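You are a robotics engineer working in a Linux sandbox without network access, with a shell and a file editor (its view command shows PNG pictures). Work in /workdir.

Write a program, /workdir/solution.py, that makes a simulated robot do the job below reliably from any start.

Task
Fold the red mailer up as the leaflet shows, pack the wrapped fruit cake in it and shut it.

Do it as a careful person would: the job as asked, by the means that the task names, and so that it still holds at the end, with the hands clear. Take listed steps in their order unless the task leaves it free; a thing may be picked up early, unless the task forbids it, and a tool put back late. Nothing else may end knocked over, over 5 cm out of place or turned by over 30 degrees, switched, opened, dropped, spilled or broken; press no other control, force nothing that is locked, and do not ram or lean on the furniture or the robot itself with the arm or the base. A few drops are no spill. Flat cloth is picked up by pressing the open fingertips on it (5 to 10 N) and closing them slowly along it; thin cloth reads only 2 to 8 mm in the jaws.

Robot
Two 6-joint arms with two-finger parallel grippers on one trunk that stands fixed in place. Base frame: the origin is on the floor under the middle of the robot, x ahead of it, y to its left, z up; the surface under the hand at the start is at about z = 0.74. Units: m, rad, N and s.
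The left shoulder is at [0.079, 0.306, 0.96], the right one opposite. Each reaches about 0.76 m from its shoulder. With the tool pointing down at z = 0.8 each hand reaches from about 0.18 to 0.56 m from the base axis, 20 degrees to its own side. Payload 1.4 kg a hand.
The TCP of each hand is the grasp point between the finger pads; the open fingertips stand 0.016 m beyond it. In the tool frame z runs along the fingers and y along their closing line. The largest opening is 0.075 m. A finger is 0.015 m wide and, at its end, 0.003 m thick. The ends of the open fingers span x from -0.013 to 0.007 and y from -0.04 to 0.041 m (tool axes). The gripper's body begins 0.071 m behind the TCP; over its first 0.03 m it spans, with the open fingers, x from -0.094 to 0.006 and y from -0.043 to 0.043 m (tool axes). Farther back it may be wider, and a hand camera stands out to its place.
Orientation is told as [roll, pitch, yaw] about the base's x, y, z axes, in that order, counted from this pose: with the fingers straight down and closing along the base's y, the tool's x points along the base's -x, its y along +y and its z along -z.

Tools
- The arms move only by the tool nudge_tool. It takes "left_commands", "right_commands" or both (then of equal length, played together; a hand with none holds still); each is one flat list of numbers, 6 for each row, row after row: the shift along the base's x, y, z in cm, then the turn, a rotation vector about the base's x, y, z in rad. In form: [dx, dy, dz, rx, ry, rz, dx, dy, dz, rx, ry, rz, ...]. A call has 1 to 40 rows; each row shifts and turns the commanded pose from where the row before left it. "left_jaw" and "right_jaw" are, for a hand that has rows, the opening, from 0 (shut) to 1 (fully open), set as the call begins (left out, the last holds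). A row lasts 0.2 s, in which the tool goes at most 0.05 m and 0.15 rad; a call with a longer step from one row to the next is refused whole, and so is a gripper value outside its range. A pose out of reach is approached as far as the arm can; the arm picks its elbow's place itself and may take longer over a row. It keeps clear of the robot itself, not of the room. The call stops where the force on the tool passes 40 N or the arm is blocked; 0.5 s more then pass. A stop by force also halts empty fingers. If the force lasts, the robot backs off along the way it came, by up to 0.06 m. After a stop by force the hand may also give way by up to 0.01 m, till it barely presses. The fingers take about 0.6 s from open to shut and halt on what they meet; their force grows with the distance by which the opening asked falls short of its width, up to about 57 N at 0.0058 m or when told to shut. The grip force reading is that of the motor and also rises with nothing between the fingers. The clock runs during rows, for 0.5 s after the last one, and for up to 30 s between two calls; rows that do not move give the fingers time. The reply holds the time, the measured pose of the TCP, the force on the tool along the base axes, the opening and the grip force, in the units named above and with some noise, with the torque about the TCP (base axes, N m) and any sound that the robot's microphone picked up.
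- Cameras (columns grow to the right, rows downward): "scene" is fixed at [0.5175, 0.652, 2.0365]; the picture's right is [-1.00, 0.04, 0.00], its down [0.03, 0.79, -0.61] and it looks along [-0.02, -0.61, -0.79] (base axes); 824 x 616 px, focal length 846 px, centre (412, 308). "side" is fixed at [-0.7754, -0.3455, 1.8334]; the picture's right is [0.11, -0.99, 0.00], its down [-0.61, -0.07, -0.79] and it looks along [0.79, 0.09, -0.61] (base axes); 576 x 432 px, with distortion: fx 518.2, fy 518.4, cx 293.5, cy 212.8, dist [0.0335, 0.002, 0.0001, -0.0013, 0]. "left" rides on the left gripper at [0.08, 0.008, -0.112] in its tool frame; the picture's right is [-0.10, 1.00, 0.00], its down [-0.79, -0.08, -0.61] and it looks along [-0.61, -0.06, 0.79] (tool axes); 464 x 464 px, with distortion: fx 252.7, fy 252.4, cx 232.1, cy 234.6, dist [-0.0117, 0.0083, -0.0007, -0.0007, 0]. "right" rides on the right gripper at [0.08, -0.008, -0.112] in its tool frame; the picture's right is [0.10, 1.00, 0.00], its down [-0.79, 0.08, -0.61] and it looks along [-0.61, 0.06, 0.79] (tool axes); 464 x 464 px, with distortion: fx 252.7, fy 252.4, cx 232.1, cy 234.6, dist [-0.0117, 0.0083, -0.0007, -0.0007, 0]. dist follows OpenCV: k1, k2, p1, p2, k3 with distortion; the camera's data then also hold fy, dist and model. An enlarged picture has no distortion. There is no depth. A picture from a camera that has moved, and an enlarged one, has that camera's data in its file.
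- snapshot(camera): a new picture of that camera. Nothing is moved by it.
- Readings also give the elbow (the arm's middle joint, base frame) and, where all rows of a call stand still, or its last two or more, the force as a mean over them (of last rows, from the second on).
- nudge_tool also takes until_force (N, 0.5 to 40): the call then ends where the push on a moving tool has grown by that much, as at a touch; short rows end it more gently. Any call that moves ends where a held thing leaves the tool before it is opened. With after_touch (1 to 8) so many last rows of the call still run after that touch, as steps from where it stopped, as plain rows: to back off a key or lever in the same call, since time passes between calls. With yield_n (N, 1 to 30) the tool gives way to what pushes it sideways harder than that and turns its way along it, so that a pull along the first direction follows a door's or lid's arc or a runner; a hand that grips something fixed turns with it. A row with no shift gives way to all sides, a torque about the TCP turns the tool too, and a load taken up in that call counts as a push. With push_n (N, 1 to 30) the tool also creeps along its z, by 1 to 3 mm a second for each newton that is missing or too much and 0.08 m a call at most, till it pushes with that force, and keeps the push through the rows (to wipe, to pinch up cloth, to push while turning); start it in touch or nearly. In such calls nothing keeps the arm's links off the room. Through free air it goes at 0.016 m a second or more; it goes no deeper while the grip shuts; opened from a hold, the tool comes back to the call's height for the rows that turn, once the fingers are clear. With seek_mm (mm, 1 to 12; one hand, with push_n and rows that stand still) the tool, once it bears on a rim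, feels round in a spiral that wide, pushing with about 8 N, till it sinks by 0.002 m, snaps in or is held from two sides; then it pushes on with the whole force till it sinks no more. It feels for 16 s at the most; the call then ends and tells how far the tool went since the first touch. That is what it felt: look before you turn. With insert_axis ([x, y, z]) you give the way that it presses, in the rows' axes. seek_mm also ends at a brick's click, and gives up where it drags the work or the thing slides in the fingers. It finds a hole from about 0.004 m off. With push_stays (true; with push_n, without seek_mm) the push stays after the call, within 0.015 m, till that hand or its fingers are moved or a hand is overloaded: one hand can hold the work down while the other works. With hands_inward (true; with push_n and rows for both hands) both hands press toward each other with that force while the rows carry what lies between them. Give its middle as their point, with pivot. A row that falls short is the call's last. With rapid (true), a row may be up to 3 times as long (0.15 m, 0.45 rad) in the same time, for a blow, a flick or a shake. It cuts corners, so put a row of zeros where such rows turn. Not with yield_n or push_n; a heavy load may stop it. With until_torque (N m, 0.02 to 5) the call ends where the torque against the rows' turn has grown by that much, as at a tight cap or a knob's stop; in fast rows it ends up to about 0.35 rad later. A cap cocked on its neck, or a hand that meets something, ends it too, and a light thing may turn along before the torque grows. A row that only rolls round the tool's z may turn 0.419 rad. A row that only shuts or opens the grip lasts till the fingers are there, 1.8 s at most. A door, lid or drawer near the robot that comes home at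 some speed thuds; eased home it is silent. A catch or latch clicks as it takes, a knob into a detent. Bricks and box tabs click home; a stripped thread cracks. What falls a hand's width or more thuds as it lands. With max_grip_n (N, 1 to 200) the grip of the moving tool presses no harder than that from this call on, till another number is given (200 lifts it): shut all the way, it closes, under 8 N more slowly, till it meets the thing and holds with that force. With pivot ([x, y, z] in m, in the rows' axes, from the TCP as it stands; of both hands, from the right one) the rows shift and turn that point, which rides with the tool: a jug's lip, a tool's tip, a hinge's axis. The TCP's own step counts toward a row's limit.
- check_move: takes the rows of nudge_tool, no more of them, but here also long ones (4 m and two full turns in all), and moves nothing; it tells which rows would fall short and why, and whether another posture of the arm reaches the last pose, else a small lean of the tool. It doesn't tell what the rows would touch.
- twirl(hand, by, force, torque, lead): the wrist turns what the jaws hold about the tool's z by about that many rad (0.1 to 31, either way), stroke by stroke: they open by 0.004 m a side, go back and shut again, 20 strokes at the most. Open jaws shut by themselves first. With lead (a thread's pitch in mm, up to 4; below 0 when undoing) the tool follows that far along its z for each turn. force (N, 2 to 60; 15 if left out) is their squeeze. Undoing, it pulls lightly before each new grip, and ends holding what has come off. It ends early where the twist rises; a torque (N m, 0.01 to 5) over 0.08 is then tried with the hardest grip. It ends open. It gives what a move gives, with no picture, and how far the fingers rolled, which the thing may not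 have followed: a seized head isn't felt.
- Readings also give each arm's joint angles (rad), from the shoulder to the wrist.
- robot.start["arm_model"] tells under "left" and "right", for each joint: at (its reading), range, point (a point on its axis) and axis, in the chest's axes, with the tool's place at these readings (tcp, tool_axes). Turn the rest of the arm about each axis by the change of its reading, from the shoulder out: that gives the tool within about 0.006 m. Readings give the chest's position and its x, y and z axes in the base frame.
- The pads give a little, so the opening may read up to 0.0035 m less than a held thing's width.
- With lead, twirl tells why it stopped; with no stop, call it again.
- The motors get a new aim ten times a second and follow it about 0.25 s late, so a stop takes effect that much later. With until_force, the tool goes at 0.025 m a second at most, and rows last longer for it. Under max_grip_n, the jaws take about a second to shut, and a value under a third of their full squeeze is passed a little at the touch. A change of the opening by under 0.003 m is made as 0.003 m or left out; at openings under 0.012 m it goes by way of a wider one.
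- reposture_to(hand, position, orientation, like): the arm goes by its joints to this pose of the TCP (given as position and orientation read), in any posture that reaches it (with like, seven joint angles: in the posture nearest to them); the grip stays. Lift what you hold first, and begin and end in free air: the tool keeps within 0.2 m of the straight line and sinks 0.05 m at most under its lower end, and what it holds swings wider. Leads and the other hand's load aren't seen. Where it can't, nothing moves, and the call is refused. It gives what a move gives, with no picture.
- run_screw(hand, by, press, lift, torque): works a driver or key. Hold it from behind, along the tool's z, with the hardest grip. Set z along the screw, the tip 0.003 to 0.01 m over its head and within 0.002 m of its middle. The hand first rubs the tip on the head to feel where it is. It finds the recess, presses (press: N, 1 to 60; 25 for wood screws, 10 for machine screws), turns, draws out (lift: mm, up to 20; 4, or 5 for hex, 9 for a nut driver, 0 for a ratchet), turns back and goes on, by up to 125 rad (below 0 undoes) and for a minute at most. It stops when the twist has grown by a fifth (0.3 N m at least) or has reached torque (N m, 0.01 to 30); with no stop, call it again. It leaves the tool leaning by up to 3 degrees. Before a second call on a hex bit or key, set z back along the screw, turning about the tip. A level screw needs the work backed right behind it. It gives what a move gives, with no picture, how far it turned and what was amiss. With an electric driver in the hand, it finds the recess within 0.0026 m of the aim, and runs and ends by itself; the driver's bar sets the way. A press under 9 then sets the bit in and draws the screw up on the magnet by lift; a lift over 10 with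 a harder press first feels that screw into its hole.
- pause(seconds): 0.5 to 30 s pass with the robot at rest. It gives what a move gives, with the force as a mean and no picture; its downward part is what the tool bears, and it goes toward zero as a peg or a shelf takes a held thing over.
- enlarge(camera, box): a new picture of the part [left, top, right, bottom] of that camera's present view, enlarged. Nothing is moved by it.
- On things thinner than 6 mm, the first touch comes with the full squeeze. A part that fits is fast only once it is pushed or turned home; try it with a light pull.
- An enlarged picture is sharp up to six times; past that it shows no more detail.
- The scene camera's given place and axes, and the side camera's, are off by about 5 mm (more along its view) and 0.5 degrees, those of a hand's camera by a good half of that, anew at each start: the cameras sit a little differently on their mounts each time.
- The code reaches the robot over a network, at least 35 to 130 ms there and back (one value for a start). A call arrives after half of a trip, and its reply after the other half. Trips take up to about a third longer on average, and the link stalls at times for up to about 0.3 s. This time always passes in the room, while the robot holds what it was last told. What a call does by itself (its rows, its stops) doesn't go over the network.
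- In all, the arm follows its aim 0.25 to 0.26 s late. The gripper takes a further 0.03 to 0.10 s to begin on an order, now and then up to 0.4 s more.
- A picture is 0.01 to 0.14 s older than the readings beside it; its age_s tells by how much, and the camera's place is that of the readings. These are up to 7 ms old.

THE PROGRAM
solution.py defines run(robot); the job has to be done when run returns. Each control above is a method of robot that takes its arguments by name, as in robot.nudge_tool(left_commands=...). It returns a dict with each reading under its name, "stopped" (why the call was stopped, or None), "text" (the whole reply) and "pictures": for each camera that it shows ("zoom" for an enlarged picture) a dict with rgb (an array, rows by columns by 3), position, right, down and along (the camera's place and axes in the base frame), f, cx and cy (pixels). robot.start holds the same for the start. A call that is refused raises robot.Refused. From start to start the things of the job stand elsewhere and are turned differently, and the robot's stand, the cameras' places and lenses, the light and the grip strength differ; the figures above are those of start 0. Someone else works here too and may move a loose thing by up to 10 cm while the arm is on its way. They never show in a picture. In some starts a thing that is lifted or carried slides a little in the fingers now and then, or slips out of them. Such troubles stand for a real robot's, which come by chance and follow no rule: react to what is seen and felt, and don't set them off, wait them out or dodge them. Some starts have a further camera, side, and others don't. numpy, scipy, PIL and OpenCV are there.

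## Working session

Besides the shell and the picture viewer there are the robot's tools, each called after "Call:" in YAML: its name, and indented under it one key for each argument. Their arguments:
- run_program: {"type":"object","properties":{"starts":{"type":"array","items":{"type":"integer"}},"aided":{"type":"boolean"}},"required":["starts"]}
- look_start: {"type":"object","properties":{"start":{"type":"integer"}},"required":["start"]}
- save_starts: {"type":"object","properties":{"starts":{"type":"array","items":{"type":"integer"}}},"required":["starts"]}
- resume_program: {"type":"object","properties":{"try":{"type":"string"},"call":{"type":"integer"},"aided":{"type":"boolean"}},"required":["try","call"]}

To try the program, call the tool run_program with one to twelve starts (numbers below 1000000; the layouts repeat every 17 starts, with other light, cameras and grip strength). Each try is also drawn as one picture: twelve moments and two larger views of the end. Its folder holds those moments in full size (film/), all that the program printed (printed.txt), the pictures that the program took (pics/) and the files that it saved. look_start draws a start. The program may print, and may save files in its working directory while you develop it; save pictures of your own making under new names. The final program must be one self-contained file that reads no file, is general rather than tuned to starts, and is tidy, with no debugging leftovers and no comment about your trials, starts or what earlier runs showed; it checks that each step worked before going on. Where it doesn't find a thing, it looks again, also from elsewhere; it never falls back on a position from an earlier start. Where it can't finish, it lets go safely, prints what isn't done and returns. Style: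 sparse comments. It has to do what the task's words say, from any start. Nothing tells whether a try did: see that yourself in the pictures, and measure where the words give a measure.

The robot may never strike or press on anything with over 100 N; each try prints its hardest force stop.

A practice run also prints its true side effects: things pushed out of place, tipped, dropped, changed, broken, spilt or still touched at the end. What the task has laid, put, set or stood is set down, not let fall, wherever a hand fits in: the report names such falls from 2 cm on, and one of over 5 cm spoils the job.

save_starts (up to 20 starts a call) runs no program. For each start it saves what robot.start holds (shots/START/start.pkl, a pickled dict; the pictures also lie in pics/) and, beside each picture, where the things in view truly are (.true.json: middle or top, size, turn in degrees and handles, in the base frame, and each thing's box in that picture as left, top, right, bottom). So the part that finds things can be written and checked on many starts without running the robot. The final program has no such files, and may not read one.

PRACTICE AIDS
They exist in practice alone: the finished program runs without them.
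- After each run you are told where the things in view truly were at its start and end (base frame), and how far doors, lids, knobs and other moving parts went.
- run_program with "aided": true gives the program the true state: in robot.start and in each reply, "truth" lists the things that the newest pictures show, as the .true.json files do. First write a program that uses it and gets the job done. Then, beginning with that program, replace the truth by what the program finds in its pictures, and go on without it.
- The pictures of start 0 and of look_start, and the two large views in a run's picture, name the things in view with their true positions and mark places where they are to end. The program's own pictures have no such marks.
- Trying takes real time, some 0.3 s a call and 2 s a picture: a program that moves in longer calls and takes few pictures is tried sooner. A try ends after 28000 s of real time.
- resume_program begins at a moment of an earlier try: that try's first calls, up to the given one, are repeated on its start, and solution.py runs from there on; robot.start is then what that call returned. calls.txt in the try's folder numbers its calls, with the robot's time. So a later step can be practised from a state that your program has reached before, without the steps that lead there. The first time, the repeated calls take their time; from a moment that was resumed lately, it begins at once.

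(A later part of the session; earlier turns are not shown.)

```bash
cd /workdir && cat f2.py j1.py dev.py x1.py
```

```text
def ready(side, wide=False):
    """A pose clear of the mailer at every stage, from which the camera sees it."""
    if wide:
        return at(side, 25, 215, 275), hand(side, 90, 40, 112)
    return at(side, 25, 178, 275), hand(side, 90, 26, 120)


def before(side):
    """A pose from which the camera sees the mailer from the robot's side."""
    return at(side, -60, 150, 200), hand(side, 165, 14, 150)


def behind(side):
    """A pose from which the camera sees the front ears against the table."""
    return at(side, 115, 195, 275), hand(side, 62, 32, 125)


def stand_aside(rig, side):
    point, R = at(side, 370, 380, TABLE + 310), hand(side, 180, 25, 180)
    rig.go(side, ((point - rig.origin) @ rig.axes, rig.axes.T @ R))


BOOM, SHELF = np.array([100, 0, -127]), 205
DRAG_SPOTS = symmetric([(0, 75), (0, 140), (0, 208), (93, 70), (93, 133), (184, 0.1), (184, 70), (195, 120)])


def drag_hold(rig, side, track):
    """Tool axes with which a fingertip can follow a track, or None. It trails, since tip first it would dig in."""
    way = unit(track[-1] - track[0] + 0.01 * X)
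    for lean in (0, 14, 28, 38):
        R = turn(np.cross(Z, way), 12) @ hand(side, 150, lean, 150)
        if R[:, 2] @ way < 0.08 and (track + R @ BOOM)[:, 0].min() > SHELF and rig.reaches(side, *((point, R) for point in track)):
            return R
    return None


def drag(rig, room, route):
    """Slides the flat card along as much of a route as two fingertips far apart can follow."""
    rig.set_frame(BASE)
    for count in range(len(route), 1, -1):
        tracks = [level(track, CARD) for track in placed(DRAG_SPOTS, route[:count]).swapaxes(0, 1)
                  if room.depth(track).min() > 25 and room.clear(track).min() > 95 and track[:, 0].min() > 305]
        left, right = ([(track, R) for track in tracks if (R := drag_hold(rig, s, track)) is not None] for s in SIDES)
        pairs = [(a, b) for a in left for b in right if (a[0] - b[0])[:, 1].min() > 170]
        if pairs:
            break
    else:
        raise Trouble('the fingers find no hold on the flat mailer')
    holds = dict(zip(SIDES, max(pairs, key=lambda pair: np.linalg.norm(pair[0][0][0] - pair[1][0][0]))))
    rig.move({s: [(track[0] + 170 * Z, R), (track[0] + 50 * Z, R)] for s, (track, R) in holds.items()}, jaws=0)
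    for s, (track, R) in holds.items():
        press(rig, s, track[0], R, 12)
    rig.move({s: [(np.r_[point[:2], rig.aim[s][0][2]], R, 5.5 * unit(way) - 12 * Z) for point, way in zip(track[1:], np.diff(track, axis=0))]
              for s, (track, R) in holds.items()}, step=15, hold=2, tag='dragged')
    rig.move({s: [(point, R, -8 * Z), (point + 8 * Z, R), (point + 170 * Z, R)] for s, (point, R, _) in rig.aim.items()})
    return route[count - 1]


def moved(point, R, pose, start):
    """A hand's pose in the frame of a thing at its start, once it has gone with the thing to another pose."""
    spin = turn(Z, pose[2] - start[2])
    return np.r_[(pose - start)[:2], 0] @ turn(Z, start[2]) + spin @ point, spin @ R


def carry(rig, route):
    """Slides the mailer along a route by its standing front wall."""
    side = LEFT if route[:, 1].mean() > -10 else RIGHT
    stand_aside(rig, -side)
    grip, R = take_front(rig, side, 40, 10)
    rig.go(side, *[moved(grip, R, pose, route[0]) for pose in route[1:]], step=15, hold=2, tag='carried')
    let_go(rig, side)
    return route[-1]


CAKE_GRASPS = [(turn(Z, end) @ (along, 0, 20), turn(Z, end) @ turn(X, tilt) @ hand(LEFT, 0, lean, 0))
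               for along, tilt, lean in ((0, 0, 26), (0, 0, 36), (0, 0, 44), (0, 10, 36), (0, -10, 36), (22, 0, 44), (22, 10, 44),
                                         (22, -10, 44), (48, 0, 44)) for end in (0, 180)]
CAKE_WEIGHT = 3.5 * Z


def over(grasp, height):
    point, R = grasp
    return point + height * (Z - R[:, 2] * (0.5, 0.5, 0)), R


def grasps(sides, poses):
    """Ways to the cake, in its frame: a hand, and a path that begins where the camera has a last look."""
    return [(side, [over(pose, 45), pose]) for side in sides for pose in poses]


def rakes(rig):
    """Ways for a fingertip to draw a crosswise cake nearer: by its far edge, or at the last by an end."""
    for along, lean in ((40, 45), (45, 50), (55, 55), (None, 46)):
        for side in sorted(SIDES, key=lambda s: np.linalg.norm(rig.arms[s].points[0] - rig.origin)):
            shoulder = (rig.arms[side].points[0] - rig.origin) @ rig.axes * (1, 1, 0)
            signs = np.r_[np.sign(shoulder[:2]), 1]
            toward = unit(shoulder - signs * (50, 0, 0))
            azimuth = np.degrees(np.arctan2(toward[1], toward[0]))
            if along:
                start = signs * (along, -27.5, 30) - 18 * np.tan(np.radians(lean)) * toward
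                points = [start + 24 * Z + 10 * toward, start, start + signs * (0, 80, 0)]
            else:
                points = signs * [(100, 8, 54), (98, 4, 18), (78, 4, 18), (58, 26, 18), (30, 50, 18), (42, 66, 22)]
            looking = 70 * toward + 80 * Z, hand(LEFT, azimuth, 38, azimuth)
            yield side, [looking, *((point, hand(LEFT, azimuth, lean, azimuth)) for point in points)]


def rake_cake(rig, side, path):
    rig.go(side, over(path[0], 20), jaws=0)
    rig.go(side, *path, step=8, hold=1, tag='raked')
    rig.go(side, (path[-1][0] + 15 * Z, None), over(path[-1], 110))


def grip_cake(rig, side, grasp):
    rig.go(side, grasp, step=15, hold=1)
    rig.grip(side, 0, 5, hold=8)
    if not 30 < rig.opening(side) < 66:
        raise Trouble('the cake is not in the fingers')


def leave_cake(rig, side, opening=JAWS):
    rig.grip(side, opening, hold=3)
    rig.go(side, over(rig.aim[side][:2], 90), tag='left cake')


def shift_cake(rig, side, grasp, cake, goal):
    """Carries the gripped cake just over the table toward a goal, or as near to it as the arm can."""
    change, pulls = goal - cake, np.outer(range(0, 101, 10), np.r_[unit(rig.arms[side].points[0, :2] - goal[:2]), 0])

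    def within_reach(pose):
        return next((near for near in pose + pulls if rig.reaches(side, over(moved(*grasp, near, cake), 12))), None)

    ways = []
    for angle in (change[2] + 90) % 180 - 90 + np.array([0, 180, -180]):
        poses = (within_reach(cake + share * np.r_[change[:2], angle]) for share in np.linspace(0, 1, 13)[1:])
        ways.append([cake, *takewhile(lambda pose: pose is not None, poses)])
    way = max(ways, key=lambda poses: len(poses) - np.linalg.norm((poses[-1] - goal)[:2]) / 50)
    path = [moved(*grasp, pose, cake) for pose in way]
    rig.go(side, *[(point + 12 * Z, R, CAKE_WEIGHT) for point, R in path], step=15, carrying=True, tag='shifted')
    rig.go(side, path[-1], step=5, hold=1, carrying=True)
    leave_cake(rig, side)
    return way[-1]


def lay_cake(rig, side):
    """Carries the gripped cake round the lid, over the side wall and down on the mailer's floor."""
    grip, R, _ = rig.aim[side]
    down = turn(Y, -11) @ hand(side, 90, np.degrees(np.arccos(-R[2, 2])))
    spot, out = np.array([5, 0, CARD + 25.5]), max(side * grip[1], 250)
    way = [(grip + 15 * Z, R), (at(side, max(grip[0] - 60, 100), out, 35), R), (at(side, 40, 245, 35), R), (at(side, -15, 205, 112), down),
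           (spot + (-14, 0, 84), down)]
    rig.go(side, *[(*pose, CAKE_WEIGHT) for pose in way], step=22, hold=1, carrying=True, tag='over')
    rig.go(side, (spot + (-3, 0, 20), down, CAKE_WEIGHT), step=15, carrying=True, tag='in')
    rig.go(side, (spot, down), step=6, hold=1, carrying=True, tag='down')
    rig.grip(side, 64, hold=3)
    rig.go(side, (spot + (-16, 0, 110), down), tag='out')


LOST = 0.3


class Job:
    """Takes the leaflet's steps in their order, and looks after each whether it worked."""

    def __init__(self, robot):
        self.rig = Hands(robot, robot.start)
        self.eyes = Eyes(robot, self.rig)
        self.pose = self.cake = self.first_cake = self.room = self.views = None
        self.packed = False

    def withdraw(self):
        """Brings the hands to their ready poses, first the one that is farther over."""
        rig = self.rig
        rig.set_frame(np.clip(self.pose, (375, -130, -8), (430, 95, 8)))
        for side in sorted(SIDES, key=lambda s: s * rig.aim[s][0][1]):
            rig.go(side, ready(side, self.packed))
        return self.eyes.views_from({s: ready(s, self.packed) for s in SIDES})

    def back_off(self):
        """Frees both hands after a mishap."""
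        rig = self.rig
        for side in SIDES:
            if rig.opening(side) > 0.5:
                with suppress(Trouble):
                    rig.grip(side, min(rig.opening(side) + 20, JAWS))
        for side in sorted(SIDES, key=lambda s: -rig.aim[s][0][2]):
            if rig.aim[side][0][2] < 200:
                with suppress(Trouble):
                    point, R, _ = rig.aim[side]
                    rig.go(side, (point - 50 * R[:, 2] + 10 * Z, R), step=15)
                with suppress(Trouble):
                    point = rig.aim[side][0]
                    rig.go(side, (np.r_[point[:2], max(point[2], 130)], None), step=15, hold=3)

    def look(self, outcome={}):
        """Finds the mailer and its folds anew, and makes its frame that of the hands."""
        rig, views = self.rig, self.withdraw()
        for pose in (behind, before):
            views += self.eyes.views_from({s: pose(s) for s in SIDES})
            rig.move({s: [ready(s, self.packed)] for s in SIDES})
        doubt, pose, angles = find_mailer(views, self.pose, rig.angles, outcome)
        if doubt > LOST:
            doubt, pose, angles = find_mailer(self.eyes.overview(), self.pose, rig.angles, outcome, 260)
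            self.withdraw()
        if doubt > LOST:
            raise Trouble('the mailer was lost from sight')
        self.pose, rig.angles, self.views = pose, angles, views
        seen = None if self.packed else find_cake(views, self.cake, (120, 120))
        if seen is not None and np.linalg.norm((seen - self.cake)[:2]) > 15:
            self.cake = seen
        rig.set_frame(self.pose)

    def look_for_cake(self, views):
        for pictures in (lambda: views, self.eyes.overview, lambda: self.eyes.circle((620, 50))):
            seen = find_cake(pictures(), (550, 0, 0), (300, 500))
            if seen is not None:
                self.cake = seen
                return
        raise Trouble('the cake was not found')

    def holds_cake(self):
        """Whether the last look showed the cake lying along the mailer's floor."""
        seen = find_cake(self.views, self.pose + (0, 0, 90), (33, 33))
        if seen is None:
            return False
        corners = (level(placed(CAKE_OUTLINE, seen)[0] - self.pose[:2], 0) @ turn(Z, self.pose[2]))[:, :2]
        return bool((np.abs(corners) < (68, 108)).all())

    def map_room(self):
        things = self.eyes.poses[0], self.first_cake
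        self.room = Room(*table_votes(self.eyes.views, *things), *things)

    def reach_cake(self, ways):
        """Comes over the cake until it is seen to lie still; tells the first hand and way that are in reach, or None."""
        rig, sides = self.rig, SIDES
        for attempt in range(6):
            rig.set_frame(self.cake)
            side, path = next(((s, path) for s, path in ways() if s in sides and rig.reaches(s, *path)), (None, None))
            if not side:
                if attempt:
                    rig.go(sides[0], over(rig.aim[sides[0]][:2], 70))
                return None
            if not attempt:
                stand_aside(rig, -side)
                rig.go(side, over(path[0], 85), jaws=JAWS)
            sides, seen = [side], find_cake(self.eyes.views_from({side: path[0]}), self.cake, (110, 110))
            if seen is None:
                rig.go(side, over(path[0], 85))
                self.look_for_cake(self.withdraw())
                raise Trouble('the cake was not where it had been')
            seen = aligned(seen, self.cake)
            still, self.cake = np.abs(seen - self.cake).max() < 4, seen
            if still:
                rig.set_frame(self.cake)
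                return side, path[1:]
        raise Trouble('the cake does not lie still')

    def park_cake(self, needed, later):
        rig = self.rig
        packer, goal = self.room.parking(self.cake, needed, later, {s: rig.arms[s].points[0] for s in SIDES})
        found = self.reach_cake(lambda: [*grasps((packer, -packer), CAKE_GRASPS[2:]), *rakes(rig)])
        if not found:
            raise Trouble('the cake lies out of reach')
        side, path = found
        if len(path) > 1:
            rake_cake(rig, side, path)
            self.look_for_cake(self.withdraw())
        else:
            grip_cake(rig, side, *path)
            self.cake = shift_cake(rig, side, *path, self.cake, goal)

    def pack_cake(self):
        rig = self.rig
        side = LEFT if ((self.cake - self.pose) @ heading(self.pose[2] + 90)) > 0 else RIGHT
        found = self.reach_cake(lambda: grasps([side], CAKE_GRASPS[:4]))
        if not found:
            tray = self.room.needed(self.pose, {'pack': self.pose})
            return self.park_cake(tray, tray)
        grip_cake(rig, side, *found[1])
        rig.set_frame(self.pose)
        lay_cake(rig, side)

    def succeeds(self, action, *arguments):
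        try:
            action(*arguments)
            return True
        except Trouble as trouble:
            print(f'Trying again: {trouble}')
            self.back_off()
            return False

    def try_to(self, action, *arguments, outcome={}):
        self.succeeds(action, *arguments)
        if not any(self.succeeds(self.look, outcome) for _ in range(3)):
            raise Trouble('the mailer could not be seen')

    def in_the_way(self, needed, margin):
        return not self.packed and needed(placed(CAKE_OUTLINE, self.cake)).min() < margin

    def slide(self, goal):
        route = self.room.route(self.pose, goal)
        self.pose = carry(self.rig, route) if self.rig.angles['front'] > 60 else drag(self.rig, self.room, route)

    def arrange(self, stage):
        """Gets the cake out of the way and the mailer to where the stage needs it."""
        room, margin = self.room, 12
        for _ in range(12):
            if room.suits(stage, self.pose) and not self.in_the_way(room.needed(self.pose, {stage: self.pose}), margin):
                return
            needed = room.needed(self.pose, {name: room.goals[name] for name in (['edge', 'flat'] if stage == 'edge' else [stage])})
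            if self.in_the_way(needed, margin):
                self.try_to(self.park_cake, needed, room.needed(room.home, {'work': room.home}))
                margin -= 5
            else:
                self.try_to(self.slide, room.goals[stage])
        raise Trouble('the mailer and the cake could not be put in place')

    def fold(self, what, stage, least, outcome, action, *arguments):
        """Repeats an action until the folds that it is to make are seen to stand."""
        for _ in range(4):
            if all(self.rig.angles[name] >= angle for name, angle in least.items()):
                return
            if stage:
                self.arrange(stage)
            self.try_to(action, self.rig, *arguments, outcome=outcome)
        if any(self.rig.angles[name] < angle for name, angle in least.items()):
            raise Trouble(f'{what} would not stay folded')

    def set_out(self):
        eyes = self.eyes
        eyes.survey()
        self.pose = eyes.poses[0]
        self.look_for_cake(eyes.views)
        self.first_cake = self.cake
        self.map_room()
        self.withdraw()
        self.arrange('edge')
        eyes.study(self.pose, self.room.home)
        self.pose = eyes.poses[-1]
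        self.map_room()
        self.look()

    def raise_ends(self):
        edge = self.room.edge
        self.fold('the front wall', 'edge', {'front': 72}, {'front': 84, ('front ear', LEFT): -5, ('front ear', RIGHT): -5}, fold_front_wall, edge, 156)
        self.fold('the back wall', 'flat', {'back': 22}, {'back': 31, 'front': 78}, break_back_crease, self.room.near)
        self.fold('the back wall', None, {'back': 72}, {'back': 88, ('back ear', LEFT): -13, ('back ear', RIGHT): -13}, crease_back_wall, edge, 150)
        self.fold('the front wall', None, {'front': 62}, {'front': 84}, fold_front_wall, edge, 156)

    def turn_in_ears(self):
        for wall in ('back', 'front'):
            for side in SIDES:
                ear = f'{wall} ear', side
                self.fold('an ear', 'work', {ear: 60}, {ear: 87, wall: 72}, fold_ear, side, wall, self.room.edge, 160 if wall == 'back' else 155)

    def lock_sides(self):
        sides = self.room.edge, -self.room.edge
        for side in sides:
            self.fold('a side wall', 'work', {('outer', side): 22}, {('outer', side): 33, 'front': 83}, crease_side, side)
        for side in sides:
            locked = {('outer', side): 90, ('rim', side): 81, ('inner', side): 98, ('front ear', side): 90, ('back ear', side): 90, 'front': 89, 'back': 89}
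            self.fold('a side wall', 'work', {('outer', side): 82}, locked, roll_side, side)

    def pack(self):
        for _ in range(7):
            self.try_to(self.pack_cake)
            self.packed = self.holds_cake()
            if self.packed:
                return
        raise Trouble('the cake could not be packed')

    def shut(self):
        side = self.room.near
        for s in SIDES:
            self.fold('a lid wing', 'work', {('wing', s): 80}, {('wing', s): 90}, fold_wing, s, 152)
        self.fold('the tuck flap', 'work', {'flap': 50}, {'flap': 62, 'lid': -4}, crease_flap, side, 114)
        self.fold('the lid', None, {'lid': 35}, {'lid': 50}, crease_lid, side)
        self.fold('the lid', None, {'lid': 85, 'flap': 80}, {'lid': 90, 'flap': 90}, tuck_flap, side)


def run(robot):
    job = Job(robot)
    steps = [('finding the mailer and the cake', job.set_out), ('raising the front and back wall', job.raise_ends),
             ('turning in the ears', job.turn_in_ears), ('locking the side walls', job.lock_sides),
             ('packing the cake', job.pack), ('shutting the lid', job.shut)]
    try:
        while steps:
            steps[0][1]()
            steps.pop(0)
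        print('The cake is packed and the mailer is shut.')
    except (Trouble, robot.Refused) as trouble:
        job.back_off()
        print(f'Stopped, as {trouble}. Not done: {", ".join(name for name, _ in steps)}.')


import pickle, os, time, builtins
VERBOSE=False
def print(*a):
    builtins.print(*a,file=open('log.txt','a'))
    if VERBOSE or str(a[0]).startswith(('Trying','GAVE','DONE','Stopped','The cake')): builtins.print(*[str(x)[:150] for x in a],'#%d'%T.calls)
TN={'front wall':'front','back wall':'back','lid':'lid','tuck flap':'flap'}
for _s in SIDES:
    for _a,_b in (('front ear','front ear'),('back ear','back ear'),('outer wall','outer'),('wall top','rim'),('inner wall','inner'),('lid wing','wing')): TN[NAME[_s]+' '+_a]=(_b,_s)
def sn(k): return k[:2] if isinstance(k,str) else 'RL'[k[1]>0]+(k[0][0]+'e' if 'ear' in k[0] else k[0][0])
def f1(v): return '['+' '.join('%.1f'%x for x in v)+']'
def f0(v): return '['+' '.join('%d'%round(x) for x in v)+']'
class T:
    start=None; ang={}; shown={}; box=None; cake=None; gauge=None; log=[]; marks=[]; calls=0; tilt=0; ctilt=0; cz=0
def note(reply):
    for t in reply.get('truth',[]):
        if t['name']=='red mailer': T.box=np.r_[np.array(t['centre'][:2])*1000,t['yaw']+90]; T.tilt=t['tilt']
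        elif 'cake' in t['name']: T.cake=np.r_[np.array(t['centre'][:2])*1000,t['yaw']]; T.ctilt=t['tilt']; T.cz=t['centre'][2]*1000-740
        elif t['name'][11:] in TN: T.ang[TN[t['name'][11:]]]=t['now']
def mine(p):
    a,b=T.gauge; return np.r_[b[:2]+turn(Z,b[2]-a[2])[:2,:2]@(p-a)[:2],p[2]+b[2]-a[2]]
def wrap(d,m=360): return np.r_[d[:2],(d[2]+m/2)%m-m/2]
class Spy:
    def __init__(s,robot): s.r=robot; s.start=robot.start; s.Refused=robot.Refused; note(s.start)
    def __getattr__(s,name):
        def call(**k):
            r=getattr(s.r,name)(**k); T.calls+=1; note(r); return r
        return call
_Hands=Hands
class Hands(_Hands):
    def move(s,paths,tag=None,**k):
        try: _Hands.move(s,paths,**k)
        except Trouble as e:
            s.say('TROUBLE %s %s'%(tag,e),paths); raise
        if tag: s.say(tag,paths)
        elif s.extra(): print('  ',s.extra())
    def extra(s):
        return ''.join(' <'+l[:150]+'>' for l in s.reply['text'].split('\n') if l and not l.startswith(('t:','left_','right_','left joints','right joints','chest','stops so','stopped')))
    def say(s,tag,hs=()):
        o='   '+tag
        for h in hs: o+=' %s%s e%s F%s w%.1f'%(NAME[h][0],f0(s.tip(h)[0]),f0(s.tip(h)[0]-s.aim[h][0]),f0(s.axes.T@s.reply.get(NAME[h]+'_mean force',s.read(h,'ft_force'))),s.opening(h))
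        for h in SIDES:
            F=s.axes.T@s.read(h,'ft_force')
            if h not in hs and np.linalg.norm(F)>27: o+=' (%s F%s)'%(NAME[h][0],f0(F))
        if T.gauge is not None and T.box is not None:
            for nm,p,tl in (('box',T.box,T.tilt),('cake',T.cake,T.ctilt)):
                if np.abs(p-T.shown.get(nm,0)).max()>1.5 or abs(tl-T.shown.get(nm+'t',0))>1:
                    q=mine(p); o+=' %s%s/%d'%(nm,f0(wrap(np.r_[(s.axes.T@(np.r_[q[:2],740]-s.origin))[:2],q[2]-np.degrees(rotvec(s.axes)[2])])),tl); T.shown[nm]=p; T.shown[nm+'t']=tl
        for k,v in T.ang.items():
            if abs(v-T.shown.get(k,0))>1.5: o+=' %s=%d'%(sn(k),round(v)); T.shown[k]=v
        print(o+s.extra())
_Eyes=Eyes
class Eyes(_Eyes):
    def view(s,side):
        pic=s.robot.snapshot(camera=NAME[side])['pictures'][NAME[side]]; H=s.rig
        T.log.append(dict(side=side,pic=dict(pic,rgb=cv2.imencode('.png',pic['rgb'],[cv2.IMWRITE_PNG_COMPRESSION,1])[1]),w=H.opening(side),err=H.arms[side].errors.copy(),box=T.box,cake=T.cake,ang=dict(T.ang),gauge=T.gauge,call=T.calls,ctilt=T.ctilt))
        v=View(pic,H.arms[side],H.opening(side)); v.n=len(T.log)-1; return v
    def sight(s,views):
        n=_Eyes.sight(s,views); T.gauge=None if T.box is None else (T.box,s.poses[-1])
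        print('cal %d/%d'%(n,len(views)),*map(f1,s.poses),'true',T.box,'rms %.2f'%np.sqrt(np.mean(calibrate.left**2))); return n
_find_mailer=find_mailer
def find_mailer(views,pose,angles,outcome,*more):
    t=time.time(); bad,p,a=_find_mailer(views,pose,angles,outcome,*more); T.marks.append(('mailer',[v.n for v in views],pose,dict(angles),outcome,p,a))
    o='look #%d bad %.3f %s'%(T.calls,bad,f0(p))
    if T.gauge is None: print(o,*['%s=%d'%(sn(k),round(a[k])) for k in a if k in outcome or abs(a[k]-angles[k])>3]); return bad,p,a
    e=wrap(p-mine(T.box)); print(o,'err',f1(e),*['%s=%d(%d)'%(sn(k),round(a[k]),round(T.ang.get(k,0))) for k in a if k in outcome or abs(a[k]-T.ang.get(k,0))>5])
    if CHEAT:
        a={k:(T.ang[k] if abs(a[k]-T.ang[k])>3 else a[k]) for k in a}
        if np.abs(e).max()>5: p=p-e; print('   (true pose used)')
        bad=0
    return bad,p,a
_find_cake=find_cake
def find_cake(views,centre,reach):
    p=_find_cake(views,centre,reach); T.marks.append(('cake',[getattr(v,'n',-1) for v in views],centre,reach,p))
    print('   cake',None if p is None else f0(p)+(f1(wrap(p-mine(T.cake),180)) if T.gauge else ''))
    if CHEAT and T.gauge and len(views)==1 and (p is None or np.abs(wrap(p-mine(T.cake),180)).max()>6): p=mine(T.cake); print('   (true cake used)')
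    return p
_Job=Job
class Job(_Job):
    def map_room(s):
        _Job.map_room(s); r=s.room; print('room',r.angle,'%.0f'%r.offset,*map(f0,r.goals.values()))
    def try_to(s,action,*a,**k):
        print('>',action.__name__,*[x for x in a if isinstance(x,int)],'#%d'%T.calls,'t%.0f'%s.rig.reply['t']); s.save()
        if STOP(s,action): raise SystemExit
        _Job.try_to(s,action,*a,**k)
    def save(s):
        T.marks.append(('state',T.calls,dict(pose=s.pose,cake=s.cake,angles=dict(s.rig.angles),packed=s.packed,gauge=T.gauge,err={k:a.errors for k,a in s.rig.arms.items()},sent=dict(s.rig.sent),room={k:getattr(s.room,k) for k in ('angle','offset','edge','home','goals')},field=np.float16(s.room.clear(MAP[...,:2])),truth=(T.box,T.cake,dict(T.ang)),extra={k:v for k,v in s.__dict__.items() if k not in('rig','eyes','room','views')})))
def dump(robot):
    st=T.start or dict(robot.start)
    import resource; print('memory',resource.getrusage(0).ru_maxrss//1000)
    pickle.dump((st,T.log,T.marks),open('log.pkl','wb'))
CHEAT=False
STOP=lambda job,action: False
def resumed(robot,run,call):
    import glob
    st,_,marks=pickle.load(open(glob.glob(f'/workdir/runs/{run}*/log.pkl')[0],'rb')); S=[m[2] for m in marks if m[0]=='state' and m[1]==call][-1]
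    T.start=st; T.calls=call; T.gauge=S['gauge']; job=Job.__new__(Job); spy=Spy(robot)
    if 'truth' in S: T.box,T.cake,T.ang=S['truth']; T.shown=dict(T.ang); note(robot.start)
    rig=job.rig=Hands.__new__(Hands); rig.robot=spy; rig.reply=robot.start; rig.clicks=0; rig.angles=dict(S['angles']); rig.arms={s:Arm(st,s) for s in SIDES}
    for s in SIDES: rig.arms[s].correct(S['err'][s])
    job.eyes=Eyes(spy,rig); job.__dict__.update(S.get('extra',{})); job.pose,job.cake,job.packed=S['pose'],S['cake'],S['packed']
    r=job.room=Room.__new__(Room); r.__dict__.update(S['room']); F=np.float32(S.get('field',np.full(MAP.shape[:2],200.)))
    r.clear=lambda points: ndimage.map_coordinates(F,np.moveaxis(points-CORNER,-1,0)/CELL,order=1,mode='nearest')
    r.costs={'edge':r.edge_cost,'flat':r.work_cost,'work':r.work_cost}; r.goals['flat']=r.home; r.near=LEFT if r.home[1]>-30 else RIGHT
    rig.origin,rig.axes=np.r_[job.pose[:2],TABLE],turn(Z,job.pose[2]); rig.sent=dict(S['sent']); rig.rests=dict.fromkeys(SIDES,20)
    rig.aim={}
    for s in SIDES:
        tcp,R=rig.sent[s]; tip,R=rig.arms[s].pose(rig.arms[s].posture(tcp+TIP*R[:,2],R)); rig.aim[s]=(rig.axes.T@(tip-rig.origin),rig.axes.T@R,np.zeros(6))
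    return job
def play(robot,job,*parts):
    try:
        for part in parts: part()
        print('DONE')
    except Trouble as e: print('GAVE UP',e)
    except SystemExit: pass
    except Exception:
        import traceback; print('GAVE UP crash',traceback.format_exc().split('\n')[-2]); print(traceback.format_exc())
    finally:
        try: job.save()
        except Exception: pass
        dump(robot)
def st(M,s):
    a=T.ang; print('      grip %.0f  %.1f %.1f %.1f'%(M.read(s,'grasp_force'),*(a.get((k,s),0) for k in ('outer','rim','inner'))),'tab',f1(on(('inner',s),(32,s*242,1.5),a)))


def run(robot):
    job = Job(Spy(robot))
    play(robot, job, job.set_out, job.raise_ends, job.turn_in_ears, job.lock_sides, job.pack, job.shut)
```

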